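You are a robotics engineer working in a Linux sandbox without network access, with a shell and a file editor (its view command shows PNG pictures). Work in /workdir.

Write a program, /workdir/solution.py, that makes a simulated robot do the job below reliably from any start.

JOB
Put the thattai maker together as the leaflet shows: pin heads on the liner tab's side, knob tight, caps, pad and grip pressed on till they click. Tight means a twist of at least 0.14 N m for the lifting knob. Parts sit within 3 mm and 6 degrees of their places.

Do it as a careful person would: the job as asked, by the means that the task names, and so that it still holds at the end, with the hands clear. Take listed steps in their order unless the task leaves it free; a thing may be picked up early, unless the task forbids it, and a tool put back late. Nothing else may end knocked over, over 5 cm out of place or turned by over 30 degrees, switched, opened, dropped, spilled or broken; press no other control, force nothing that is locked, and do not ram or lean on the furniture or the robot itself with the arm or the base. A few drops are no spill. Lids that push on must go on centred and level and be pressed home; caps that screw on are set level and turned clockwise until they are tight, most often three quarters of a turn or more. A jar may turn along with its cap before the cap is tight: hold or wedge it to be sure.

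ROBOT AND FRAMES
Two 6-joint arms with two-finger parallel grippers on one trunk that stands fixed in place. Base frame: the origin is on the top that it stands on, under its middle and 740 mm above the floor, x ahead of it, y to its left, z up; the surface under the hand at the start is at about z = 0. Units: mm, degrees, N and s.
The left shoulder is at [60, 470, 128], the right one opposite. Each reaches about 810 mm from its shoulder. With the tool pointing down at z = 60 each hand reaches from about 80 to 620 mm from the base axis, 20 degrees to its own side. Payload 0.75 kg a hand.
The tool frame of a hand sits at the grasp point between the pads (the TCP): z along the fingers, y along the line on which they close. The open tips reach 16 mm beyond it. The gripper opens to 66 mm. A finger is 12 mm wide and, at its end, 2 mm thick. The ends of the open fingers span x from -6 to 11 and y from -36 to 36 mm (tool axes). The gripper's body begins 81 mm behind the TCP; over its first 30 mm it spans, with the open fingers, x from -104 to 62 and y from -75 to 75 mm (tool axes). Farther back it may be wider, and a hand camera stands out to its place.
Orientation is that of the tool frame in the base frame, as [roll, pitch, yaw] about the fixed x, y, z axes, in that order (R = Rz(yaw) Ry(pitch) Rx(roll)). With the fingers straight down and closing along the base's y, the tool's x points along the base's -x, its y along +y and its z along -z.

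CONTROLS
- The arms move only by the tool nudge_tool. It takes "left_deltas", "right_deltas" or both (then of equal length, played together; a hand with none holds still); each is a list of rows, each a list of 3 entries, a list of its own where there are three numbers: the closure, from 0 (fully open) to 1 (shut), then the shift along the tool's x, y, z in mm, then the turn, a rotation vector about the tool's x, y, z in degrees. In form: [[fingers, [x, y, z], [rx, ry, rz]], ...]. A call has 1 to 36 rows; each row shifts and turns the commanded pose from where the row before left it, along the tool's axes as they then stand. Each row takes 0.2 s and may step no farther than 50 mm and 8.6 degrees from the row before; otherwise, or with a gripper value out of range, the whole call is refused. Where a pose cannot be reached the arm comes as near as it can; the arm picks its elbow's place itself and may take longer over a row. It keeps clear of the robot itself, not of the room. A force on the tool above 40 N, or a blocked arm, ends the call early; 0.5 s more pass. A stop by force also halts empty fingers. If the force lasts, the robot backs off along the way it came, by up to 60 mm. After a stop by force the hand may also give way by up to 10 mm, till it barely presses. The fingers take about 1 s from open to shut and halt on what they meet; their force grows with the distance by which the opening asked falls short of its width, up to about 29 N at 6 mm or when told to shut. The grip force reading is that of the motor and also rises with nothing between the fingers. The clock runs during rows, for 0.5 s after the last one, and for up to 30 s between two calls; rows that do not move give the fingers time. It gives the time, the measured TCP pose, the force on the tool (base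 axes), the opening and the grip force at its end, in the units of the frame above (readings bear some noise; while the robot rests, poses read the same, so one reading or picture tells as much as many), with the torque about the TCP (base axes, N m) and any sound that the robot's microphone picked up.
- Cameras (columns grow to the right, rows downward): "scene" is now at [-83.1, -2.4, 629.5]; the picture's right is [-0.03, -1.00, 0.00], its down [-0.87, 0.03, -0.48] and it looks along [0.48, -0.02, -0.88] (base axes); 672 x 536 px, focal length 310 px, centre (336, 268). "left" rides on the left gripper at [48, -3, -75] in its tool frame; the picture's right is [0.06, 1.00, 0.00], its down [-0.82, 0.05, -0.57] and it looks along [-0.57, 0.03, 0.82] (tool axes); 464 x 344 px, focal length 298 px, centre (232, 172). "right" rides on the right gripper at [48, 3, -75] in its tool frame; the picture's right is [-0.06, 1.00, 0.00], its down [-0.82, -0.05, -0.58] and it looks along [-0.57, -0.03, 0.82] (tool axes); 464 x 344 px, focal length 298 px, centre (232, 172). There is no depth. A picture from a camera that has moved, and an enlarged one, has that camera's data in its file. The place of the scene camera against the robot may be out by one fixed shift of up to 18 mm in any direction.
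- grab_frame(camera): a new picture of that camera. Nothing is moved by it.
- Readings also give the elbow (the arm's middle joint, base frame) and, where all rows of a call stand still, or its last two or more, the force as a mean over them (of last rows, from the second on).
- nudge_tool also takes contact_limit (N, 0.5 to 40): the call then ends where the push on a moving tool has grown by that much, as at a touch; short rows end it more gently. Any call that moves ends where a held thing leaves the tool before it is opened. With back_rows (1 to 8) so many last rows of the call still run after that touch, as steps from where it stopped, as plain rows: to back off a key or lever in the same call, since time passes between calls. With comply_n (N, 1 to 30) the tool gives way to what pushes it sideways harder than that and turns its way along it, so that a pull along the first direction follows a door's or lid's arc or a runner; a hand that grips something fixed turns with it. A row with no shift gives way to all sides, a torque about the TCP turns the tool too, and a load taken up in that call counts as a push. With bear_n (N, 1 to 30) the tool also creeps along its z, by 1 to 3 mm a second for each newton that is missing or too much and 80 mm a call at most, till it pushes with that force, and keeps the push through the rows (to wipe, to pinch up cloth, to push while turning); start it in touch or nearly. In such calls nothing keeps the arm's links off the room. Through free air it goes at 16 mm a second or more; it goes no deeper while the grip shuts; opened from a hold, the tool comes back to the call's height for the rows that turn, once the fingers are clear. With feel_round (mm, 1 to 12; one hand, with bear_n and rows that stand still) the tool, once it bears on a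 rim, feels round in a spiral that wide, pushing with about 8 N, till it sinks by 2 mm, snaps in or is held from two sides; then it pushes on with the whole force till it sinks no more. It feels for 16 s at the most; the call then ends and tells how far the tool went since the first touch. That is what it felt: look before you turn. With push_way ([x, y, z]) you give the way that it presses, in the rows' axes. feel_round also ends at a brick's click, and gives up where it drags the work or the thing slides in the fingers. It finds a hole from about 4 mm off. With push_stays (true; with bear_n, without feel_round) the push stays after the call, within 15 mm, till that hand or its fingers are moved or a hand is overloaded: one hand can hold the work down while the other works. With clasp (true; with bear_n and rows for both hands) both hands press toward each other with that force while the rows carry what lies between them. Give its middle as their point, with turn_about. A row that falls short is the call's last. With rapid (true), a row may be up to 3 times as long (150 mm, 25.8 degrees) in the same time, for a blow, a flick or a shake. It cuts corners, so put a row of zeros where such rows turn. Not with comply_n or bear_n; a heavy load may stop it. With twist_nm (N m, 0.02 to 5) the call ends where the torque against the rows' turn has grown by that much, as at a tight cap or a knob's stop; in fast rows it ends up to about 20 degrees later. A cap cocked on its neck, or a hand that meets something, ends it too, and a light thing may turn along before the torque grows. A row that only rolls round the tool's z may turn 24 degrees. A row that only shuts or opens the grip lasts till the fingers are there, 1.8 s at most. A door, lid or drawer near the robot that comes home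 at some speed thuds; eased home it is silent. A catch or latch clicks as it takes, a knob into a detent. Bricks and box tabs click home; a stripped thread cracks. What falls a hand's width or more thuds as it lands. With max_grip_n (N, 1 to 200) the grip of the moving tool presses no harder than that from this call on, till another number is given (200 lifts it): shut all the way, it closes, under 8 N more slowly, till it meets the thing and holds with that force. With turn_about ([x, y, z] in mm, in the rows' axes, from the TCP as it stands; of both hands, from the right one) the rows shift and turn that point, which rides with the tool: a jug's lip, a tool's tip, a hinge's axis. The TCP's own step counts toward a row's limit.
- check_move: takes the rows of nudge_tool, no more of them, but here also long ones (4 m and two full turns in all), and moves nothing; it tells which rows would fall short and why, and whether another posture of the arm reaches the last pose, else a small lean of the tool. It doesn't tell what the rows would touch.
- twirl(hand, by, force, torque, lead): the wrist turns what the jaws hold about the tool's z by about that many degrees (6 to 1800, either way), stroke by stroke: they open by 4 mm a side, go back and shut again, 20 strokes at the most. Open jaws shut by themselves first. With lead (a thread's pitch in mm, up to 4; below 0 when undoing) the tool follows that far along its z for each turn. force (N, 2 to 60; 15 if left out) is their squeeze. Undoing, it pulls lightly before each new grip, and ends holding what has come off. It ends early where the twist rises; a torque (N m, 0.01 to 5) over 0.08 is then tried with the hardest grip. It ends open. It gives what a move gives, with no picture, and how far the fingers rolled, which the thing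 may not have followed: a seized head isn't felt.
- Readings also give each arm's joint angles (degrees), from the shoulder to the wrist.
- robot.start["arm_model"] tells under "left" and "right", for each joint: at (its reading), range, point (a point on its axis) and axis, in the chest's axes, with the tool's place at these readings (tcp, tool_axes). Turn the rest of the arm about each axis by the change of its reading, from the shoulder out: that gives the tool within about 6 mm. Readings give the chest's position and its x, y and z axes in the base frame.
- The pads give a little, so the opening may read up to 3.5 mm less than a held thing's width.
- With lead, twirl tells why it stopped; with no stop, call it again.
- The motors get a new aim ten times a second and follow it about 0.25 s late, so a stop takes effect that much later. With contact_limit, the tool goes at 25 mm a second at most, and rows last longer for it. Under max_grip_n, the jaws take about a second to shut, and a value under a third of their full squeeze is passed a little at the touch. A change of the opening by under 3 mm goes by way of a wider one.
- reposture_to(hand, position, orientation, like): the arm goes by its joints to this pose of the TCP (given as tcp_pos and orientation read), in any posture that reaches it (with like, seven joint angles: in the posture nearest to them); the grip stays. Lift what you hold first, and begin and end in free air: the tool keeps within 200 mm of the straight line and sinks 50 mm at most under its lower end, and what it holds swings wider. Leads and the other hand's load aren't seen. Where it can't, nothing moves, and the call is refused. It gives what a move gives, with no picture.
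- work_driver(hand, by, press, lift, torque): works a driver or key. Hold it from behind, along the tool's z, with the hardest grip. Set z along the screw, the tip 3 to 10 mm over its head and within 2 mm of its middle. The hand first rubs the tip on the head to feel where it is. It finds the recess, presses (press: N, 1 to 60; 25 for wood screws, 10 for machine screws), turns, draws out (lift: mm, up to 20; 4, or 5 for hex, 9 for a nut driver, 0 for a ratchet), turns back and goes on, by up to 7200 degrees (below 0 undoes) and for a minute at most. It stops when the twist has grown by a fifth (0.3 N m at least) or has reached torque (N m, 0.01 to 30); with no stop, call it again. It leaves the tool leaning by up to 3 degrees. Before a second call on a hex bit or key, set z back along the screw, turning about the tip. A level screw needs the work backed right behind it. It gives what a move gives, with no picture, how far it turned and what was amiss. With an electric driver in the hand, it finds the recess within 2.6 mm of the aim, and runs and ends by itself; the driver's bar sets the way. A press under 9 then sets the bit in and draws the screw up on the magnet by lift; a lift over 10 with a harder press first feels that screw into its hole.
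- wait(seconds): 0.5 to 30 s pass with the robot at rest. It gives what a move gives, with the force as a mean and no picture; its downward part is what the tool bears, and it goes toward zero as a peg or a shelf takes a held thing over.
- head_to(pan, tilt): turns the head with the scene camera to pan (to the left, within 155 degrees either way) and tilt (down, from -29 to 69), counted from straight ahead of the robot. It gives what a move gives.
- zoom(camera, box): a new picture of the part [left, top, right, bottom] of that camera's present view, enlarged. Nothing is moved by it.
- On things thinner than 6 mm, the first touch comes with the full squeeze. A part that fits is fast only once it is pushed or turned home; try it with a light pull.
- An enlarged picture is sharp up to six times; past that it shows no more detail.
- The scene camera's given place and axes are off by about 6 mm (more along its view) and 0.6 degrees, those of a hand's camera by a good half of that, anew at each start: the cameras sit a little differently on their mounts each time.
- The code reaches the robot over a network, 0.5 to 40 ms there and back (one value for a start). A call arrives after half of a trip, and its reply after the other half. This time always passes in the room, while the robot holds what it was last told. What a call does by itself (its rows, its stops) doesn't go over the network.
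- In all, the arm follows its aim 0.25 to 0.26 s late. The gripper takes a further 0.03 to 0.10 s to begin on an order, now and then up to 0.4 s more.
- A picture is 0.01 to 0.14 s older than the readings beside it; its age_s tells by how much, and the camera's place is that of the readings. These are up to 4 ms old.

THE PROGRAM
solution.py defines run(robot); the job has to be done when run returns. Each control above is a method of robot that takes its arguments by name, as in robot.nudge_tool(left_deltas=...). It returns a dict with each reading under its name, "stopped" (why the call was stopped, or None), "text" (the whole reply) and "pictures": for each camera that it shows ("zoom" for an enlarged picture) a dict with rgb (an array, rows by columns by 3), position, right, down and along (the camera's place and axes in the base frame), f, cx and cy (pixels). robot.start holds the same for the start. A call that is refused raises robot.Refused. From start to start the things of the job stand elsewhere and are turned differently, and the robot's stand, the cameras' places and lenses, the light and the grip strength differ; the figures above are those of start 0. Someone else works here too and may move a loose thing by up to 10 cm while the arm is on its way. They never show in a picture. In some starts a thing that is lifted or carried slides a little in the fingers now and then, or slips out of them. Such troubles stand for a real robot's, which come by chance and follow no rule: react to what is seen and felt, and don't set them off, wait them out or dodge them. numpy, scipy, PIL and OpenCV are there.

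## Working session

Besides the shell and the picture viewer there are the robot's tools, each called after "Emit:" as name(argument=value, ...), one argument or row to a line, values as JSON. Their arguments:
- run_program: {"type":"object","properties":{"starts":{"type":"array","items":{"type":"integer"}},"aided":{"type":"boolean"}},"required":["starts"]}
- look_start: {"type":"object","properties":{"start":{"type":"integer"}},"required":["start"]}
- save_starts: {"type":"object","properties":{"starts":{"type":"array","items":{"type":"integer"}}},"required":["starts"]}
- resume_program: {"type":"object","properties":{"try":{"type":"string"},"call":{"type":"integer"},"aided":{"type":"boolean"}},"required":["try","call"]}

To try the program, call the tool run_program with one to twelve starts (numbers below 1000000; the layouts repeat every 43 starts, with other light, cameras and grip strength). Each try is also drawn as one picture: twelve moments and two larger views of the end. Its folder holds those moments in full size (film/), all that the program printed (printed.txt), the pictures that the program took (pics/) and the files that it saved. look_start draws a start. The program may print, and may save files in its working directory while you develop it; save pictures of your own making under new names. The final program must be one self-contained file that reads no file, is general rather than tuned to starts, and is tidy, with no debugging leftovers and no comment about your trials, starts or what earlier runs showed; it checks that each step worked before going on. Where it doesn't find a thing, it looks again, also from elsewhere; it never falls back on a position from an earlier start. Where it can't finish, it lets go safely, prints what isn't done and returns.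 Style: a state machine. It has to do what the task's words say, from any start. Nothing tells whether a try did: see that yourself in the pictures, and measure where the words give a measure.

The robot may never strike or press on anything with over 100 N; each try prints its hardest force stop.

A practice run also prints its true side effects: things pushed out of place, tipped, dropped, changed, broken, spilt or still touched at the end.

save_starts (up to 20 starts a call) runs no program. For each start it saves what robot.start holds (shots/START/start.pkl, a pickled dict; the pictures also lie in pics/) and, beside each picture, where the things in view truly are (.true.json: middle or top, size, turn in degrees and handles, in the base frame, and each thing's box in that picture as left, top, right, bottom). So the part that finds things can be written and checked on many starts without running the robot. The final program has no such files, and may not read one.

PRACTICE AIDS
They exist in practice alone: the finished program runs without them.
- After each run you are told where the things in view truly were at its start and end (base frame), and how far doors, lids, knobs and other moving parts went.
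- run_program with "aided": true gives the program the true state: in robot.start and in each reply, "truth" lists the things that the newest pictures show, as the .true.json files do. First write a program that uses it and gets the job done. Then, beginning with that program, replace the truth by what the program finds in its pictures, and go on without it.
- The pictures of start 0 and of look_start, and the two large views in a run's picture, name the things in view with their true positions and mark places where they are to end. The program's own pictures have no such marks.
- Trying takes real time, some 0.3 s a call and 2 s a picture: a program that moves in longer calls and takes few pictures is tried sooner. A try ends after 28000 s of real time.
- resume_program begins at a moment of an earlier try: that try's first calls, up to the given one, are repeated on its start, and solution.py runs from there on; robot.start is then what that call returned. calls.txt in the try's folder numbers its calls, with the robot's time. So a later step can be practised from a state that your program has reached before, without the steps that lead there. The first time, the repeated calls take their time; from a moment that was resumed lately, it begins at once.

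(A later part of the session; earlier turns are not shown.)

```bash
cd /workdir && cat src/50_arm.py src/60_bench.py
```

```text
# ---------------------------------------------------------------- cameras and arms

class Setback(Exception):
    """A step did not go as planned; the state machine takes stock and tries again."""


class Link:
    """The robot's controls, with an ear on every reply."""

    def __init__(self, robot):
        self.robot, self.start, self.sounds = robot, robot.start, []

    def __getattr__(self, control):
        def call(**arguments):
            try:
                reply = getattr(self.robot, control)(**arguments)
            except self.robot.Refused as refusal:
                raise Setback(f"{control} was refused ({refusal})")
            self.sounds += re.findall(r"[a-z]+", " ".join(re.findall(r"heard: (.*)", reply["text"])))
            return reply
        return call


class Camera:
    def __init__(self, robot, name, frame):
        self.robot, self.name, self.frame = robot, name, frame
        self.lens = View(robot.start["pictures"][name])

    def view(self, centre=None, radius=None):
        """A new picture, enlarged to a sphere if one is given; None if that is out of sight."""
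        lens = self.lens
        lens.T = self.frame.T
        if centre is not None:
            pixel, depth = lens.project(centre)
            if depth < 30 or not lens.contains(pixel, -0.7 * radius * lens.f / depth):
                return None
            half = lens.size * max(radius * lens.f / depth / lens.size[1], 1 / 12)
            if half[0] < 0.47 * lens.size[0]:
                pixel = np.clip(pixel, half, lens.size - half)
                reply = self.robot.zoom(camera=self.name, box=[int(v) for v in np.rint(np.r_[pixel - half, pixel + half])])
                return View(reply["pictures"]["zoom"], lens.T)
        return View(self.robot.grab_frame(camera=self.name)["pictures"][self.name], lens.T)


def line(start, end, step=25.0):
    """Poses along a straight way, without its start."""
    distance, angle = gap(start, end)
    count = int(max(1, np.ceil(distance / step), np.ceil(angle / min(step, 7.0))))
    return [blend(start, end, (k + 1) / count) for k in range(count)]


def play(plans, **options):
    """Plays the commanded poses of one arm or of both together, one to a row; tells whether all were played."""
    poses = {arm: [arm.command] for arm in plans}
    for arm, commands in plans.items():
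        for command in commands:
            poses[arm] += line(poses[arm][-1], command, 45)
    count = max(map(len, poses.values()))
    for first in range(0, count - 1, 36):
        batches = {arm: (way + way[-1:] * count)[first:min(first + 37, count)] for arm, way in poses.items()}
        for arm, batch in batches.items():
            steps = [inv(a) @ b for a, b in zip(batch, batch[1:])]
            options[arm.side + "_deltas"] = [[arm.closure, step[:3, 3].tolist(), rotvec(step).tolist()] for step in steps]
        reply = arm.robot.nudge_tool(**options)
        stopped = reply["stopped"] or "out of reach" in reply["text"]
        for arm, batch in batches.items():
            arm.take_in(reply)
            arm.command = batch[-1]
            if stopped:
                arm.restart()
        if stopped:
            return False
    return True


class Arm:
    """Drives one arm through joint readings; each joint's command leads it by what friction and sag take away."""

    SLACK = vec(0.11, 0.72, 0.42, 0.25, 0.24, 0.05)  # degrees
    STIFFNESS = vec(0.75, 4.2, 3.9, 1.3, 0.65, 0.15)  # N m per degree

    def __init__(self, robot, side, trunk):
        self.robot, self.side, self.kinematics = robot, side, Kinematics(side)
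        self.hand = Hand(trunk, self.kinematics, self.kinematics.inverse(self.read_pose(robot.start)))
        m = self.kinematics.mirror
        mount = Rotation.from_matrix([[-0.06 * m, -0.816, -0.575], [0.998, -0.049 * m, -0.034 * m], [0, -0.576, 0.817]])
        self.camera = Camera(robot, side, Frame(trunk.belief, self.hand, pose((48, 3 * m, -75), mount.as_matrix()), spread_of(3, 0.3)))
        self.closure, self.width, self.torque, self.load, self.grasp = 0.0, robot.start[side + "_width"], 0.0, None, None
        self.leads, self.lead_spread = np.r_[np.zeros(6), self.SLACK, np.zeros(6)], np.zeros((18, 18))
        self.unsettle(0.25)
        self.restart()

    @property
    def T(self):
        return self.hand.T

    def read_pose(self, reply):
        return pose(reply[self.side + "_tcp_pos"], Rotation.from_euler("xyz", reply[self.side + "_orientation"], degrees=True).as_matrix())

    def take_in(self, reply):
        self.hand.read(self.kinematics.inverse(self.read_pose(reply)))
        self.width, self.torque = reply[self.side + "_width"], -self.T[:3, 2] @ reply[self.side + "_moment"]

    def bodies(self, q=None, opening=None):
        """Fingers, their roots, palm, forearm and upper arm."""
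        T, joints = self.hand.chain(self.hand.q if q is None else q)
        opening = self.width if opening is None else opening
        limbs = [(LIMB, pose(joints[k], axes_along(joints[k + 1] - joints[k]))) for k in (2, 1)]
        return fingers_at(FINGERS, T, opening) + fingers_at(FINGER_ROOTS, T, opening) + [(PALM, T)] + limbs

    def restart(self):
        """After a stop, the command begins anew about where the arm stands."""
        self.command = self.kinematics.forward(self.hand.q)
        self.leads[12:] = self.lead_spread[12:] = self.lead_spread.T[12:] = 0
        A = carry_twist(self.command, np.zeros(3))
        self.lead_spread[12:, 12:] = A @ spread_of(2.0, 0.5) @ A.T

    def lead_terms(self, q, sense):
        """How sag, friction and a mismatch of the commanded pose add up to each joint's lead."""
        mismatch = np.linalg.solve(self.kinematics.jacobian(q), carry_twist(np.eye(4), self.kinematics.forward(q)[:3, 3]))
        return np.hstack([np.eye(6), np.diag(sense), mismatch])

    def command_for(self, q, sense):
        return self.kinematics.forward(q + self.lead_terms(q, sense) @ self.leads)

    def leaning(self, force, advancing=False):
        """Commands under which the tool, where it stands, comes to push with a force."""
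        J = self.kinematics.jacobian(self.hand.q + self.hand.error_at(self.hand.q))
        bend = np.degrees(J[:3]).T @ force / 1000 / self.STIFFNESS
        sense = np.clip(np.linalg.solve(J, np.r_[unit(force), 0, 0, 0]) / 0.05, -1, 1) * advancing
        goal = self.command_for(self.hand.q + bend, sense)
        return [blend(self.command, goal, share) for share in (0.2, 0.4, 0.6, 0.8, 1, 1, 1)]

    def roll(self, degrees, step, **options):
        """Turns the last joint alone, by so many degrees a row."""
        angles = np.linspace(0, degrees, int(np.ceil(abs(degrees) / step)) + 1)[1:]
        return play({self: [self.command @ pose(rotation=rot(EZ * angle)) for angle in angles]}, **options)

    def follow(self, path, free=True, **options):
        """Goes through joint readings, then slackens so that nothing creeps. In free air it learns the leads."""
        start = self.hand.q
        before = ([start] + path)[-2]
        last = np.abs(path[-1] - before).max()
        path = path[:-1] + [path[-1] + (before - path[-1]) * rest / last for rest in (1.0, 0.45, 0.15) if rest < 0.7 * last] + path[-1:]
        senses = [np.clip((q - before) * min(len(path), 8) / 0.08, -1, 1) for before, q in zip([start] + path, path)]
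        stages = [(start, senses[0])] + list(zip(path, senses)) + [(path[-1], senses[-1])] * 2 + [(path[-1], np.zeros(6))]
        arrived = play({self: [self.command_for(q, sense) for q, sense in stages]}, **options)
        self.unsettle(0.02 + min(0.2, 0.008 * np.abs(path[-1] - start).max()))
        if arrived and free:
            H = self.lead_terms(path[-1], senses[-1])
            jitter = np.linalg.solve(self.kinematics.jacobian(path[-1]), leeway(0.4, 0.13))
            stuck = np.diag(np.where(np.abs(senses[-1]) < 1, 1.0, 0.002))
            gain = self.lead_spread @ H.T @ np.linalg.inv(H @ self.lead_spread @ H.T + jitter @ jitter.T + stuck)
            self.leads += gain @ np.clip(path[-1] - self.hand.q, -2.5, 2.5)
            self.leads[6:12] = np.clip(self.leads[6:12], 0.3 * self.SLACK, 1.8 * self.SLACK)
            self.lead_spread -= gain @ H @ self.lead_spread
        return arrived

    def unsettle(self, degrees):
        """Sag and friction may have changed by about this much."""
        self.lead_spread[:12, :12] += np.diag(np.repeat([degrees, 0.3 * degrees], 6) ** 2)

    def joints_along(self, poses):
        path = [self.hand.readings_for(T, 3.0) for T in poses]
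        if any(q is None for q in path):
            raise Setback(f"the {self.side} arm does not reach")
        return path

    def move(self, *targets, step=10.0, free=True, **options):
        """Straight lines through true tool poses."""
        poses = [self.T]
        for target in targets:
            poses += line(poses[-1], target, step)
        return self.follow(self.joints_along(poses[1:]), free, **options)

    def settle(self, target, within=0.6, step=8.0):
        """Moves to a pose in free air and makes up for what the arm fell short by."""
        for _ in range(4):
            distance, angle = gap(self.T, target)
            if distance < within and angle < within:
                break
            if not self.move(target, step=step):
                raise Setback(f"the {self.side} arm was stopped")

    def jaws(self, opening, rows=1, **options):
        """Opens or shuts the fingers, gradually if over several rows."""
        self.closure = float(np.clip(1 - opening / FULL_OPENING, 0, 1))
        play({self: [self.command] * (rows + 1)}, **options)


# ---------------------------------------------------------------- seeing the bench

def ramp(value, low, high):
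    return np.clip((value - low) / (high - low), 0, 1)


def colour_classes(rgb):
    """How much each pixel looks like each material, from 0 to 1."""
    hue, saturation, value = cv2.split(cv2.cvtColor(rgb.astype(np.float32) / 255, cv2.COLOR_RGB2HSV))

    def tint(middle, width, least):
        return ramp(np.abs(wrap(hue - middle)), width + 6, width) * ramp(saturation, least - 0.1, least) * ramp(value, 0.08, 0.14)

    return {"teal": tint(177, 22, 0.27), "blue": tint(224, 14, 0.45), "orange": tint(25, 7, 0.66), "red": tint(0, 9, 0.55),
            "brass": tint(47, 9, 0.62), "black": ramp(value, 0.42, 0.26) * ramp(saturation, 0.36, 0.22),
            "metal": ramp(saturation, 0.33, 0.18) * ramp(value, 0.16, 0.26)}


class Plan:
    """The bench as seen from straight above, pieced together from pictures."""

    CELL, LEVEL = 2.0, 22.0
    POINTS = np.stack(np.meshgrid(np.arange(-20, 620, CELL), np.arange(-560, 580, CELL), LEVEL, indexing="ij"), -1)[:, :, 0]

    def __init__(self, views, screens):
        self.eye = views[0].T[:3, 3]
        rgb, self.open = np.zeros(self.POINTS.shape, np.uint8), np.zeros(self.POINTS.shape[:2], bool)
        for view in views:
            pixels, depth = view.project(self.POINTS)
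            inside = view.contains(pixels) & (depth > 0)
            rgb[inside] = cv2.remap(cv2.GaussianBlur(view.rgb, (0, 0), 0.8), pixels.astype(np.float32), None, cv2.INTER_LINEAR)[inside]
            self.open |= inside
        self.classes = colour_classes(rgb)
        for shape, T, margin in screens:
            self.blank(shape, T, margin)

    def blank(self, shape, T, margin):
        self.open[self.open] = ~shape.hides(apply(inv(T), self.at_height(self.POINTS[self.open], 0)), apply(inv(T), self.eye), margin)

    def at_height(self, points, height):
        return self.eye + (points - self.eye) * (self.eye[2] - height) / (self.eye[2] - self.LEVEL)

    def board(self):
        """The pose of the teal board, or None."""
        teal = cv2.morphologyEx((self.classes["teal"] * self.open > 0.5).astype(np.uint8), cv2.MORPH_OPEN, np.ones((3, 3)))
        _, labels, stats, _ = cv2.connectedComponentsWithStats(teal)
        felt = self.at_height(self.POINTS[(teal > 0) & (stats[labels, cv2.CC_STAT_AREA] > 400)], BOARD_TOP)
        if len(felt) < 5000:
            return None
        centre, _, angle = cv2.minAreaRect(felt[:, :2].astype(np.float32))
        return pose((*centre, 0), rot(EZ * ((angle + 45) % 90 - 45)))

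    def spots(self, kind, count):
        """Where patches of a kind's colour and size lie, the likeliest first."""
        colour, length, width, _ = LOOKS[kind]
        image = (self.classes[colour] * self.open).astype(np.float32)
        steps = np.arange(-(length // 4) - 8, length // 4 + 9) * self.CELL
        x, y = np.meshgrid(steps, steps, indexing="ij")
        response = np.zeros_like(image)
        for angle in np.radians(np.arange(0, 180, 5)) if length > width else [0.0]:
            along, across = x * np.cos(angle) + y * np.sin(angle), y * np.cos(angle) - x * np.sin(angle)
            out = np.hypot(np.maximum(np.abs(along) - (length - width) / 2, 0), across) - width / 2
            core, ring = out < -1, (out > 5) & (out < 13)
            response = np.maximum(response, cv2.filter2D(image, -1, core / core.sum() - 0.8 * ring / ring.sum(), borderType=cv2.BORDER_CONSTANT))
        found = []
        while len(found) < count and response.max() > 0.15:
            found.append(self.POINTS[np.unravel_index(response.argmax(), response.shape)])
            response[np.linalg.norm(self.POINTS - found[-1], axis=2) < 0.5 * length + 8] = 0
        return found


def scan(view, shape, poses, reach, screens):
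    """Slides each pose over the bench to where its outline meets most edges; the best come first."""
    steps = np.linspace(-reach, reach, 17)
    shifts = np.stack(np.meshgrid(steps, steps, 0.0), -1).reshape(-1, 3)
    ranked = []
    for T in poses:
        points, directions, _ = visible_edges(view, [(shape, T)], screens)
        if len(points) > 8:
            pixels, normals, flow = image_motion(view, points, directions, T[:3, 3])
            bins = np.round(np.arctan2(normals[:, 1], normals[:, 0]) * 8 / np.pi).astype(int) % 8
            moved = np.clip(np.rint(pixels + (flow[:, :, :3] @ shifts.T).transpose(2, 0, 1)), 0, view.size - 1).astype(int)
            merit = (view.edge_maps(3)[bins, moved[..., 1], moved[..., 0]] - 0.4).sum(1)
            ranked.append((merit.max(), shifted(T, shifts[merit.argmax()])))
    return [T for _, T in sorted(ranked, key=lambda entry: -entry[0])]


class Bench:
    """The robot, the parts, and the looking that keeps track of them."""

    KIT = {"base": "base", "liner": "liner", "plate": "plate", "lever": "lever", "grip": "grip", "low pin": "pin", "high pin": "pin",
           "low cap": "cap", "high cap": "cap", "pad": "pad", "knob": "knob"}
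    SEEN, SURE = 0.42, 0.6

    def __init__(self, robot):
        self.robot, self.belief = robot, Belief()
        self.world = Frame(self.belief, None, np.eye(4), np.zeros((6, 6)))
        self.trunk = Frame(self.belief, self.world, np.eye(4), spread_of((10, 10, 2), (0.2, 0.2, 0.7)))
        self.left, self.right = self.arms = [Arm(robot, side, self.trunk) for side in ("left", "right")]
        self.head = Camera(robot, "scene", Frame(self.belief, self.world, np.eye(4), np.zeros((6, 6))))
        self.parts = {name: Part(self.belief, kind) for name, kind in self.KIT.items()}
        self.base, self.board = self.parts["base"], None

    def other(self, arm):
        return self.right if arm is self.left else self.left

    def resting(self):
        return [part for part in self.parts.values() if part.known and not isinstance(part.parent, Hand)]

    def family(self, part):
        """A part and all that is mounted on it."""
        return [part] + [member for child in self.parts.values() if child.parent is part for member in self.family(child)]

    def ground(self, point):
        return BOARD_TOP if (np.abs(apply(inv(self.board), point)[:2]) < (165, 380)).all() else 0.0

    def screens(self, camera, shown=()):
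        """All that may hide the shown parts from a camera."""
        found = [(*part.body, 1.5 if isinstance(part.parent, Hand) else -0.1) for part in self.parts.values() if part.known and part not in shown]
        for arm in self.arms:
            bodies = arm.bodies()
            found += [(*body, 1.0) for body in bodies[:2]] if camera is arm.camera else [(*body, 2.0) for body in bodies]
        return found + [(FIXTURES, self.trunk.T, 0.0)]

    def match(self, camera, view, parts, anchor, slack):
        """Fits parts that ride on one frame to a picture, within what the belief allows."""
        bodies, screens = [part.body for part in parts], self.screens(camera, parts)
        view.T = camera.frame.T
        points = visible_edges(view, bodies, screens, 8.0)[0]
        if len(points) < 6:
            return None, None
        pivot, extent = points.mean(0), 2 * points.std(0).max() + 2
        sight = pivot - view.T[:3, 3]
        H, spread = self.belief.between(anchor, camera.frame, pivot)
        blur = spread_of((slack, slack, slack + 0.25 * np.linalg.norm(sight) / extent), np.degrees(2 * slack / extent), axes_along(sight))
        return H, Fit(view, bodies, pivot, np.linalg.cholesky(spread + blur), screens)

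    def observe(self, camera, view, parts, anchor, slack=0.12):
        """Corrects the belief by a good fit; a part that fits badly is also sought farther off. Gives the fit."""
        for arm in self.arms:
            arm.hand.age()
        H, fit = self.match(camera, view, parts, anchor, slack)
        if fit and anchor is not self.world and fit.count > 25 and (fit.score < self.SURE or np.linalg.norm(fit.amounts) > 4):
            doubt = anchor.doubt()
            anchor.loosen(doubt)
            wider = self.match(camera, view, parts, anchor, slack)[1]
            if wider.score > self.SEEN + 0.1 and wider.merit > fit.merit + 0.1:
                fit = wider
            else:
                anchor.loosen(-doubt)
        if fit and fit.score > self.SEEN:
            self.belief.absorb(H, fit)
        return fit

    def aim_head(self):
        self.robot.head_to(pan=0, tilt=58)
        T = View(self.robot.grab_frame(camera="scene")["pictures"]["scene"]).T
        self.head.frame.attach(self.world, T, spread_of((0, 0, 10), (0.7, 0.7, 0), T[:3, :3].T))

    def find_mount(self, arm):
        """Learns from the open fingers where the camera sits on its hand."""
        view = arm.camera.view()
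        H, spread = self.belief.between(arm.hand, arm.camera.frame, arm.T[:3, 3])
        fit = Fit(view, arm.bodies(opening=FULL_OPENING)[:2], arm.T[:3, 3], np.linalg.cholesky(spread + spread_of(0.15, 0.1)))
        if fit.score > self.SEEN:
            self.belief.absorb(H, fit)

    def rest_poses(self, kind, plan, spot):
        """The ways a kind of part may lie at a spot of the plan, and whether that is in its cradle."""
        shape = SHAPES[kind]
        for cradle in CRADLES.get(kind, ()):
            middle = plan.at_height(spot, cradle[2])
            if (np.abs(apply(inv(self.board), middle) - cradle)[:2] < (8, 8 + 0.2 * LOOKS[kind][1])).all():
                lying = np.eye(3) if kind == "lever" else rot(EX * 90)
                turns = [self.board[:3, :3] @ rot(EZ * yaw) @ lying for yaw in (0, 180)]
                yield [pose(middle - R @ shape.middle, R) for R in turns], True
        poses = []
        for tilt in LOOKS[kind][3]:
            count = 1 if kind in TURNED and tilt % 180 == 0 else int(np.clip(shape.radius * 1.3, 20, 72))
            for yaw in np.linspace(0, 360, count, endpoint=False):
                R = rot(EZ * yaw) @ rot(EY * tilt)
                lowest = 0.0 if LOOKS[kind][3] == [0] else (shape.points @ R[2]).min()
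                centre = R @ (vec(0, 0, 17 if kind == "base" else 4) if LOOKS[kind][3] == [0] else shape.middle)
                rise = centre[2] - lowest
                poses.append(pose(plan.at_height(spot, self.support(plan, spot, rise) + rise) - centre, R))
        yield poses, False

    def support(self, plan, spot, rise):
        """The height of what a thing seen at a spot lies on."""
        ground = self.ground(plan.at_height(spot, BOARD_TOP + rise))
        heights = np.arange(50, ground, -0.5)
        feet = np.array([plan.at_height(spot, height + rise) - EZ * rise for height in heights])
        discs = [part for part in self.resting() if LOOKS[part.kind][3] == [0]]
        return max([ground] + [h for part in discs for h in heights[part.shape.distance(apply(inv(part.T), feet)) < 0.3]])

    def recognise(self, part, camera, plan, spot):
        """Looks closely at a spot; if the part is there, it is known from then on."""
        shape = part.shape
        view = camera.view(spot, shape.radius + 25)
        if view is None:
            return False
        screens = self.screens(camera)
        for poses, cradled in self.rest_poses(part.kind, plan, spot):
            trials = []
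            for T in scan(view, shape, poses, 8 + 0.1 * shape.radius, screens)[:3 if shape.radius > 30 else 8]:
                level = cradled or abs(T[2, 2]) > 0.99
                for share in (1.0, 0.5):
                    middle = apply(T, shape.middle)
                    freedom = np.c_[leeway((2, 2, 8), 0, axes_along(middle - view.T[:3, 3])),
                                    leeway(0, (*[2.0 if level else 150 / shape.radius] * 2, 150 / shape.radius))]
                    fit = Fit(view, [(shape, T)], middle, freedom * share, screens, search=share == 1)
                    T = fit.motion @ T
                trials.append(((fit.score - 0.4) * fit.count * (1.1 if level else 1), fit.score, level, T))
            if trials:
                _, score, level, T = max(trials, key=lambda trial: trial[0])
                if score > 0.55:
                    self.lay(part, T, view.T[:3, 3], poses, level)
                    self.observe(camera, view, [part], part)
                    return True
        return False

    def lay(self, part, T, eye, poses, level):
        """Puts a part as fitted onto its support: along the line of sight, and level if it nearly is."""
        like = min(poses, key=lambda U: np.linalg.norm(U[2, :3] - T[2, :3]) if part.kind not in TURNED else abs(U[2, 2] - T[2, 2]))
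        middle, R = apply(T, part.shape.middle), T[:3, :3]
        up = R @ like[2, :3]
        level = level and angle_between(up, EZ) < 2.5 + 100 / part.shape.radius
        if level:
            R = rot(unit(np.cross(up, EZ)) * angle_between(up, EZ)) @ R
        middle = eye + (middle - eye) * (apply(like, part.shape.middle)[2] - eye[2]) / (middle[2] - eye[2])
        part.put(self.world, pose(middle - R @ part.shape.middle, R), (8, 8, 0.2 if level else 4), (0.1, 0.1, 4) if level else 5)

    def survey(self, camera=None):
        """Checks the loose parts against new pictures and searches for those whose place is unknown."""
        camera = camera or self.head
        views = [camera.view(vec(280, y, 0), 290) for y in (-250, 250)] if camera is self.head else [camera.view()]
        for part in self.resting():
            if part.parent is self.world:
                fits = [self.observe(camera, view, self.family(part), part, 0.5) for view in views]
                fit = max((fit for fit in fits if fit), key=lambda fit: fit.count, default=None)
                if fit and fit.score < self.SEEN:
                    part.lose()
        plan = Plan(views, [(shape, T, 3.0) for shape, T, _ in self.screens(camera)])
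        if self.board is None:
            self.board = plan.board()
        if self.board is None:
            raise Setback("the parts board is not in sight")
        plan.blank(LEAFLET, self.board, -15.0)
        for part in self.parts.values():
            if part.parent is None and any(self.recognise(part, camera, plan, spot) for spot in plan.spots(part.kind, 4)):
                plan.blank(*part.body, 3.0)
```

```bash
cd /workdir && cat src/70_moves.py src/80_handling.py src/85_staging.py
```

```text
# ---------------------------------------------------------------- getting about

def joint_line(start, end):
    """Joint waypoints, eased in and out."""
    count = int(np.ceil(max(np.abs(end - start)[:3].sum() / 4.0, np.abs(end - start).max() / 5.0, 1)))
    shares = np.arange(1, count + 1) / count
    return [start + (end - start) * (s - 0.6 * np.sin(2 * np.pi * s) / (2 * np.pi)) for s in shares]


class Mover(Bench):
    def floor(self):
        return [(TABLE, np.eye(4))] + ([] if self.board is None else [(BOARD, self.board)])

    def obstacles(self, ignore=()):
        things = [part.body for part in self.resting() if part not in ignore] + [(s, self.trunk.T) for s in (FIXTURES, WALL)]
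        return things + ([] if self.board is None else [(LEAFLET, self.board)])

    def room(self, arm, q, opening=None):
        """The clearance of an arm and its load in a posture, up to 25 mm."""
        if arm.hand.meets_wall(q):
            return -np.inf
        bodies, T = arm.bodies(q, opening), arm.hand.chain(q)[0]
        hand = bodies[:5] + ([(arm.load.shape, T @ arm.load.local)] if arm.load else [])
        return min(clearance(hand, self.obstacles() + self.floor()), clearance(hand + bodies[5:], self.other(arm).bodies()))

    def crowding(self, T, opening, ignore):
        """How hemmed in a hand is at a tool pose: 0 with room to spare, infinite where it does not fit."""
        fingers, body = fingers_at(FINGERS, T, opening), fingers_at(FINGER_ROOTS, T, opening) + [(PALM, T)]
        if clearance(fingers, self.floor()) < -0.5:
            return np.inf
        things = self.obstacles(ignore)
        ease = min(clearance(fingers, things, 4.0) / 4, (clearance(body, things + self.floor(), 20.0) - 4) / 16)
        return 1 - ease if ease > 0 else np.inf

    def strain(self, arm, T):
        """How awkward a tool pose is for an arm: 0 at ease, infinite out of reach."""
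        q = arm.hand.readings_for(T)
        if q is None or arm.hand.meets_wall(q):
            return np.inf
        margins = np.minimum(q - JOINT_RANGE[:, 0], JOINT_RANGE[:, 1] - q)
        return float((np.maximum(0, 1 - margins / 20) ** 2).sum())

    def climb(self, arm, T, height):
        """Joint readings straight up from a tool pose toward a height, as far as the arm can."""
        readings = [arm.hand.readings_for(U) for U in line(T, shifted(T, EZ * (height - T[2, 3])))] if height > T[2, 3] + 5 else []
        return list(itertools.takewhile(lambda q: q is not None and not arm.hand.meets_wall(q), readings))

    def route(self, arm, target):
        """A clear way to a tool pose through the joints, over the top if need be; or None."""
        start, goal = arm.hand.q, arm.hand.readings_for(target, 2.0)
        if goal is None:
            return None
        first, last = self.room(arm, start), self.room(arm, goal)
        if last < 1:
            return None
        low = min(arm.T[2, 3], target[2, 3])
        for wanted, height in itertools.product((18.0, 8.0), low + vec(0, 40, 80, 130, 190)):
            up, down = [start] + self.climb(arm, arm.T, height), self.climb(arm, target, height)[::-1] + [goal]
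            via = (up[-1] + down[0]) / 2
            via[1:3] = max(via[1] - 20, -12), min(via[2] + 12, 125)
            for middle in (joint_line(up[-1], down[0]), joint_line(up[-1], via) + joint_line(via, down[0])):
                path = up[1:] + middle + down[1:]
                gone = np.cumsum(np.abs(np.diff([start] + path, axis=0)) @ (2, 2, 2, 0.5, 1, 0.3))
                needed = np.minimum(wanted, np.minimum(max(first, -20) + 0.4 * gone, last + 0.4 * (gone[-1] - gone)) - 3)
                if all(self.room(arm, q) >= least for q, least in zip(path, needed)):
                    return path
        return None

    def travel(self, arm, target):
        path = self.route(arm, target)
        if path is None and not self.parked(self.other(arm)):
            self.park(self.other(arm))
            path = self.route(arm, target)
        if path is None:
            raise Setback(f"there is no clear way for the {arm.side} arm")
        if not arm.follow(path):
            raise Setback(f"the {arm.side} arm was stopped on its way")

    def parking(self, arm):
        m = arm.kinematics.mirror
        return pose((330, -15 - 435 * m, 250), hand_axes(20 * m))

    def parked(self, arm):
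        return gap(arm.T, self.parking(arm))[0] < 40

    def park(self, arm):
        if not self.parked(arm):
            path = self.route(arm, self.parking(arm))
            if path is None or not arm.follow(path):
                raise Setback(f"the {arm.side} arm cannot get out of the way")

    def look(self, camera, centre=None, radius=None, parts=(), bearings=False):
        """Takes a picture and fits the given parts, each with what it carries; gives their fits.
        With bearings, the camera first finds itself from all that lies in view."""
        view = camera.view(centre, radius)
        if view is None:
            return [None] * len(parts)
        if bearings:
            self.observe(camera, view, self.resting(), self.world, 0.6)
        return [self.observe(camera, view, self.family(part), part) for part in parts]

    def calibrate(self, arm):
        """Learns an arm's joint errors by looking at the parts from a few sides."""
        m, good = arm.kinematics.mirror, 0
        for x, y, facing, lean in ((-20, 170, 90, 0), (-60, 150, 20, -10), (40, 190, 150, 0), (-60, 260, 70, 15), (0, 110, 110, -10)):
            target = pose(apply(self.board, (x, -m * y, 170)), hand_axes(m * facing, lean))
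            if good < 3 and self.strain(arm, target) < 1:
                self.travel(arm, target)
                view = arm.camera.view()
                fits = [self.observe(arm.camera, view, self.resting(), self.world, slack) for slack in (2.0, 0.6)]
                good += bool(fits[1] and fits[1].score > 0.55)
        self.park(arm)
        if good < 2:
            raise Setback(f"the {arm.side} hand's camera does not find the parts")


# ---------------------------------------------------------------- picking up and letting go

class Grasp:
    """A pinch at a point of a part: the camera looks `forward`, the fingers point `down` and lean forward."""

    def __init__(self, point, forward, down, lean, depth, width, cost=0.0, across=TIP_X):
        R = np.column_stack([-forward, np.cross(forward, down), down]) @ rot(EY * -lean)
        self.pinch = pose((across, 0, TIP_Z - depth))
        self.tool = pose(point, R) @ inv(self.pinch)
        self.width, self.gape, self.cost = width, width + 14, cost

    def moved(self, T):
        grasp = copy.copy(self)
        grasp.tool = T @ self.tool
        return grasp


# Turned parts: where along their axis they are pinched, and how wide they are there.
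WAISTS = {"pin": (10, 18), "cap": (10, 18), "grip": (40, 22), "pad": (7.5, 22), "knob": (21, 28)}


def waist_grasp(kind, lean, depth, cost=0.0, across=TIP_X):
    """Lean 0 is square to the axis and looks toward the end that goes first; lean 90 is straight from behind."""
    height, width = WAISTS[kind]
    return Grasp(EZ * height, -EZ, EX, lean, depth, width, cost, across)


def loose_grasps(kind):
    """Pinches round the waist from any side, deep or shallow, and across the ends of a short part."""
    grasps = [waist_grasp(kind, lean, depth, cost) for lean in np.arange(-180, 180, 7.5) for depth, cost in ((3.5, 0), (1.8, 1))]
    middle = SHAPES[kind].middle
    return grasps + [Grasp(middle, EY * sense, EX, 0, 4, 2 * middle[2], 0.5) for sense in (1, -1) if middle[2] < 20 and kind != "pin"]


# The grasps with which each kind can be fitted, and those with which it can be laid down anew.
GRASPS = {
    "base": [Grasp(point, EY * sense, -EZ, lean, 6, 2 * FORK_HALF, cost + abs(lean) / 100)
             for point, cost in ((HIGH_HINGE - EZ * 4, 0), (LOW_HINGE - EZ * 2, 0.2)) for sense in (1, -1) for lean in (0, 20, -20)],
    "liner": [Grasp((98, 0, 12), EY * sense, -EZ, lean, 7.5, 4, abs(lean) / 60) for sense in (1, -1) for lean in (0, 15, -15, 30)],
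    "plate": [Grasp((0, 15, 16), EY * sense, -EZ, lean * sense, 4, 9.5, abs(lean - 20) / 100 + 0.4 * (1 - sense))
              for sense in (1, -1) for lean in (20, 30, 10, 0, -15)],
    "lever": [Grasp((0, 60, 0), -EY * sense, -EZ, lean, 4.5, 14, abs(lean) / 60 + 0.3 * (1 - sense))
              for sense in (1, -1) for lean in (0, 15, -15, -25)],
    "pin": [waist_grasp("pin", lean, 6, abs(lean - 25) / 80) for lean in (25, 35, 12, 0, -12)],
    "cap": [waist_grasp("cap", lean, 6, abs(lean - 38) / 40) for lean in (38, 45, 30, 22)],
    "grip": [waist_grasp("grip", lean, 7, abs(lean) / 60) for lean in (0, 12, -12, -22)],
    "pad": [waist_grasp("pad", 90 + tilt, 4, abs(tilt) / 60) for tilt in (0, 12, -12, 24, -24)],
    "knob": [waist_grasp("knob", 90, 7, across=0)],
}
ANY_GRASPS = dict(GRASPS, **{kind: loose_grasps(kind) for kind in TURNED})
LIFT = EZ * 45


def likenesses(kind, T):
    """The poses in which a part looks the same as in this one."""
    if kind not in TURNED:
        return [T]
    return [pose(T[:3, 3], axes_along(T[:3, 2]) @ rot(EZ * spin)) for spin in range(0, 360, 15)]


def spun(seat, tool, wanted):
    """The seat of a turned part, spun so that the tool that holds it has nearly the wanted axes."""
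    M = tool[:3, :3] @ wanted.T @ seat[:3, :3]
    return seat @ pose(rotation=rot(EZ * heading((M[0, 0] + M[1, 1], M[0, 1] - M[1, 0]))))


def cheapest(options):
    """The (cost, ...) option of least cost; None if all are infinite."""
    return min((option for option in options if option[0] < np.inf), key=lambda option: option[0], default=None)


class Handler(Mover):
    def easiest(self, arm, part, grasp, T, leave=LIFT):
        """Cost and pose of that likeness of a part's pose at which a hand comes and leaves most easily."""
        rated = []
        for U in likenesses(part.kind, T):
            tool = U @ grasp.tool
            if tool[2, 2] < -0.5:
                rated.append((self.strain(arm, tool) + self.strain(arm, shifted(tool, leave)) + 1.5 * tool[2, 1] ** 2, U))
        best, family = (np.inf, None), self.family(part)
        for cost, U in sorted(rated, key=lambda entry: entry[0]):
            for share in (0.0, 0.5, 1.0):
                if cost < best[0]:
                    cost += 0.5 * self.crowding(shifted(U @ grasp.tool, leave * share), grasp.gape, family)
            if cost < best[0]:
                best = cost, U
        return best

    def holds(self, part, grasps, leave=LIFT):
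        """The (cost, arm, grasp) with which a part can be taken as it lies."""
        for arm, grasp in itertools.product(self.arms, grasps):
            cost, U = self.easiest(arm, part, grasp, part.T, leave)
            if U is not None:
                yield cost + grasp.cost, arm, grasp.moved(inv(part.T) @ U)

    def confirm(self, arm, part):
        """Looks through the hand's camera; a part that is not where it was is given up as moved."""
        fit, = self.look(arm.camera, parts=[part], bearings=True)
        if part.shape.radius < 50:
            fit = self.look(arm.camera, part.middle, part.shape.radius + 22, [part])[0] or fit
        if fit is None or fit.score < self.SEEN:
            part.lose()
            raise Setback(f"the {part.kind} is not where it was")

    def pinch(self, arm, part, grasp, leave=LIFT):
        """Comes down on a part by sight and shuts the fingers on it."""
        if arm.closure > 0:
            arm.jaws(FULL_OPENING)
        self.travel(arm, shifted(part.T @ grasp.tool, leave))
        part.loosen(part.own_spread((0.7, 0.7, 0.2), (0, 0, 0.5), pose(part.middle)))
        self.confirm(arm, part)
        arm.closure = 1 - grasp.gape / FULL_OPENING
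        arm.settle(shifted(part.T @ grasp.tool, leave / 2), 2.5)
        self.confirm(arm, part)
        arm.settle(shifted(part.T @ grasp.tool, unit(leave) * 4), 1.5, 5.0)
        arm.move(part.T @ grasp.tool, step=2.0, free=False)
        arm.jaws(0)
        arm.grasp = grasp

    def pick(self, arm, part, grasp, leave=LIFT):
        """The shut fingers centre a part and square it to themselves."""
        self.pinch(arm, part, grasp, leave)
        offset = (inv(arm.T) @ part.T @ grasp.tool)[:3, 3] * (1, 0, 1)
        part.put(arm.hand, arm.T @ pose(offset) @ inv(grasp.tool), (1, 0.3, 1), (2, 3, 1.5), arm.T @ grasp.pinch)
        arm.load = part
        arm.unsettle(0.3)
        self.check_hold(arm)

    def lift(self, arm):
        arm.move(shifted(arm.T, LIFT), step=6.0)
        self.check_hold(arm)

    def check_hold(self, arm):
        part = arm.load
        if part and not max(1.2, arm.grasp.width - 3.8) < arm.width < arm.grasp.width + 3:
            arm.load = None
            part.lose()
            raise Setback(f"the {arm.side} hand does not hold the {part.kind}")

    def jostle(self, arm, share=1.0):
        """The held part may have given a little in the fingers."""
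        arm.load.loosen(arm.load.own_spread((1.5, 0.2, 1.5), (2, 4, 1), arm.T @ arm.grasp.pinch) * share ** 2)

    def let_go(self, arm, parent, push=-EZ):
        """Eases off to a light push, so that nothing springs, and opens the fingers."""
        play({arm: arm.leaning(push)})
        if arm.load:
            arm.load.put(parent, arm.load.T, 1.0, 1.5)
            arm.load = None
        arm.jaws(arm.width + 6)
        arm.jaws(max(arm.grasp.gape, arm.width))
        arm.unsettle(0.3)

    def tool_for(self, arm, goal):
        """The tool pose that gives the held part a pose; a turned part keeps its spin."""
        tool = inv(arm.load.local)
        return (spun(goal, tool, arm.T[:3, :3]) if arm.load.kind in TURNED else goal) @ tool

    def watch(self, worker, focus, last):
        """Brings the idle hand's camera to where it sees the held part from the side, clear of the worker's way."""
        arm, part = self.other(worker), worker.load
        m, ahead = arm.kinematics.mirror, worker.bodies(worker.joints_along([last])[0])
        screens = [(*body, 2.0) for body in worker.bodies()] + [(*other.body, 0.0) for other in self.resting()]
        lens, rated = arm.camera.lens, []
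        for facing, lean, distance in itertools.product((90, 65, 115, 40, 140), (35, 22), (210, 260)):
            R = hand_axes(m * facing, lean)
            T = pose(focus - R @ apply(arm.camera.frame.local, EZ * distance), R)
            if self.strain(arm, T) < 0.5:
                lens.T = T @ arm.camera.frame.local
                points = visible_edges(lens, [part.body], screens, 300 / distance)[0]
                near = (np.linalg.norm(points - focus, axis=1) < 60).sum()
                rated.append((near * (1 - abs(facing - 90) / 250) * (1 + lean / 200) * (1 - distance / 1000), T))
        for _, T in sorted(rated, key=lambda entry: -entry[0]):
            q = arm.hand.readings_for(T)
            if self.room(arm, q, FULL_OPENING) > 12 and clearance(arm.bodies(q, FULL_OPENING), ahead + worker.bodies()) > 22:
                arm.jaws(FULL_OPENING)
                path = self.route(arm, T)
                if path:
                    return arm.follow(path)
        return False


# ---------------------------------------------------------------- laying things out

class Stager(Handler):
    """Lays parts down anew and slides the base to where both arms reach all round it."""

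    BASE_YAW, BASE_SITE, SITE_PLAY = -90.0, vec(275, 15, 0), vec(50, 65)

    def free_spots(self, part, avoid=()):
        """A few places on the board with room for a part and for the fingers."""
        taken = self.obstacles([part]) + [(STANDS, self.board)] + list(avoid)
        needed = LOOKS[part.kind][1] / 2
        spots = apply(self.board, [(x, y, BOARD_TOP) for x in range(-120, 121, 20) for y in range(-340, 341, 20) if abs(x) < 160 - needed])
        points = np.vstack([apply(T, shape.skeleton) for shape, T in taken])
        points = points[points[:, 2] < 120]
        free = np.linalg.norm(spots[:, None, :2] - points[:, :2], axis=2).min(1) - needed
        for shape, T in taken:
            free[shape.distance(apply(inv(T), spots)) < 12] = 0
        merit = np.minimum(free, 55) - 0.1 * np.abs(np.abs(spots[:, 1]) - 150) - 0.1 * np.abs(spots[:, 0] - 300)
        chosen = []
        for k in np.argsort(-merit):
            if len(chosen) < 8 and free[k] > 18 and all(np.linalg.norm(spots[k] - spot) > 70 for _, spot in chosen):
                chosen.append((max(0, 1 - free[k] / 50), spots[k]))
        return chosen

    def layouts(self, part, tilt, avoid=()):
        """The (cost, pose) in which a part may be laid down at a tilt."""
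        for cost, spot in self.free_spots(part, avoid):
            for yaw in [0] if part.kind in TURNED and tilt % 180 == 0 else range(0, 360, 45):
                R = rot(EZ * yaw) @ rot(EY * tilt)
                yield cost, pose(spot - R @ part.shape.middle * (1, 1, 0) - EZ * (part.shape.points @ R[2]).min(), R)

    def best_layout(self, part, holds, layouts):
        """The cheapest (cost, arm, grasp, pose) that joins one of the holds with one of the layouts, or None."""
        best = (np.inf,)
        for (before, arm, grasp), (after, T) in sorted(itertools.product(holds, layouts), key=lambda pair: pair[0][0] + pair[1][0]):
            if before + after < best[0]:
                cost, U = self.easiest(arm, part, grasp, T)
                best = cheapest([best, (before + cost + after, arm, grasp, U)]) or best
        return cheapest([best])

    def lay_down(self, arm, T):
        part = arm.load
        self.travel(arm, shifted(T @ arm.grasp.tool, LIFT * 0.7))
        self.check_hold(arm)
        self.jostle(arm)
        self.look(arm.camera, bearings=True)
        for camera in (arm.camera, self.head):
            self.look(camera, part.middle, part.shape.radius + 22, [part])
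        arm.settle(shifted(self.tool_for(arm, T), EZ * 8), 2.0, 5.0)
        arm.move(shifted(self.tool_for(arm, T), -EZ * 0.7), step=1.5, free=False)
        self.let_go(arm, self.world)
        arm.move(shifted(arm.T, LIFT), step=6.0)
        self.confirm(arm, part)

    def relay(self, part, layouts):
        """Moves a loose part to the best of some layouts; tells whether any could be reached."""
        choice = self.best_layout(part, list(self.holds(part, ANY_GRASPS[part.kind])), layouts)
        if choice:
            _, arm, grasp, T = choice
            self.pick(arm, part, grasp)
            self.lift(arm)
            self.lay_down(arm, T)
        return bool(choice)

    def put_aside(self, arm):
        """Lays down what a hand holds, in whatever way it can."""
        part = arm.load
        for tilt in LOOKS[part.kind][3]:
            choice = self.best_layout(part, [(0.0, arm, arm.grasp)], list(self.layouts(part, tilt)))
            if choice:
                return self.lay_down(arm, choice[3])
        raise Setback(f"there is no place to lay the {part.kind} down")

    def site_cost(self, T):
        """Below 1 where the arms reach round the base and the grip has room before the leaflet."""
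        off = np.abs(apply(inv(self.trunk.T), T[:3, 3]) - self.BASE_SITE)[:2] / self.SITE_PLAY
        return max(*off, abs(wrap(heading(T[:3, 0]) - self.BASE_YAW)) / 12, (apply(inv(self.board), T[:3, 3])[0] + 20) / 55)

    def base_way(self, site, turn):
        """Poses of the base as it slides to a site and then turns there."""
        T = self.base.T
        slide = line(T, shifted(T, (site - T[:3, 3]) * (1, 1, 0)), 8.0)
        angles = np.linspace(0, turn, int(abs(turn) / 4) + 2)[1:]
        return slide + [pose(slide[-1][:3, 3], rot(EZ * angle) @ T[:3, :3]) for angle in angles]

    def best_site(self, turn):
        fixed = [part.body for part in self.resting() if part.parent is self.world and part.kind not in ("base", "pad", "knob")]
        fixed += [(STANDS, self.board), (FIXTURES, self.trunk.T)]
        sites = apply(self.board, [(x, y, BOARD_TOP) for x in range(-60, 31, 10) for y in range(-60, 61, 10)])
        best = (np.inf, None)
        for cost, k in sorted((self.site_cost(pose(site, rot(EZ * self.BASE_YAW))), k) for k, site in enumerate(sites)):
            if cost < best[0]:
                swept = [(self.base.shape, T) for T in self.base_way(sites[k], turn)[::-4]]
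                best = cheapest([best, (cost + 1 - clearance(swept, fixed) / 25, sites[k])])
        return best[1]

    def best_stroke(self, site, turn):
        """The (cost, arm, grasp, way) that takes the base farthest toward its site in one hold, or None."""
        strokes, family = [], self.family(self.base)
        ways = [self.base_way(site, angle) for angle in (turn, turn - np.sign(turn) * 360) if abs(angle) < 230]
        for (cost, arm, grasp), way in itertools.product(self.holds(self.base, GRASPS["base"]), ways):
            costs = []
            for T in way:
                tool = T @ grasp.tool
                costs.append(self.strain(arm, tool) + self.strain(arm, shifted(tool, LIFT)) + self.crowding(tool, grasp.gape, family))
                if costs[-1] > max(1.2, costs[0]) or costs[-1] == np.inf:
                    costs.pop()
                    break
            if len(costs) >= min(3, len(way)):
                left_over = len(way) - len(costs)
                strokes.append((cost + max(costs) + 0.15 * left_over + 2 * bool(left_over), arm, grasp, way[:len(costs)]))
        return cheapest(strokes)

    def slide_base(self):
        """One stroke; a small part in its way is first laid aside."""
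        turn = wrap(self.BASE_YAW - heading(self.base.T[:3, 0]))
        stroke = self.best_stroke(self.best_site(turn), turn)
        if stroke is None:
            raise Setback("no hand can take hold of the base")
        _, arm, grasp, way = stroke
        swept = [(self.base.shape, T) for T in way[::-2]]
        for part in (self.parts["pad"], self.parts["knob"]):
            if part.parent is self.world and clearance(swept, [part.body]) < min(15, clearance([self.base.body], [part.body]) - 1):
                if any(self.relay(part, list(self.layouts(part, tilt, swept))) for tilt in (0, 90, 180)):
                    return
        self.park(self.other(arm))
        self.pick(arm, self.base, grasp)
        held = inv(self.base.local)
        arm.follow(arm.joints_along([T @ held for T in way]), free=False)
        self.check_hold(arm)
        self.let_go(arm, self.world)
        T = self.base.T
        self.base.put(self.world, pose((*T[:2, 3], BOARD_TOP), rot(EZ * heading(T[:3, 0]))), (4, 4, 0.2), (0.1, 0.1, 3))
        arm.move(shifted(arm.T, LIFT), step=6.0)
        self.confirm(arm, self.base)
```

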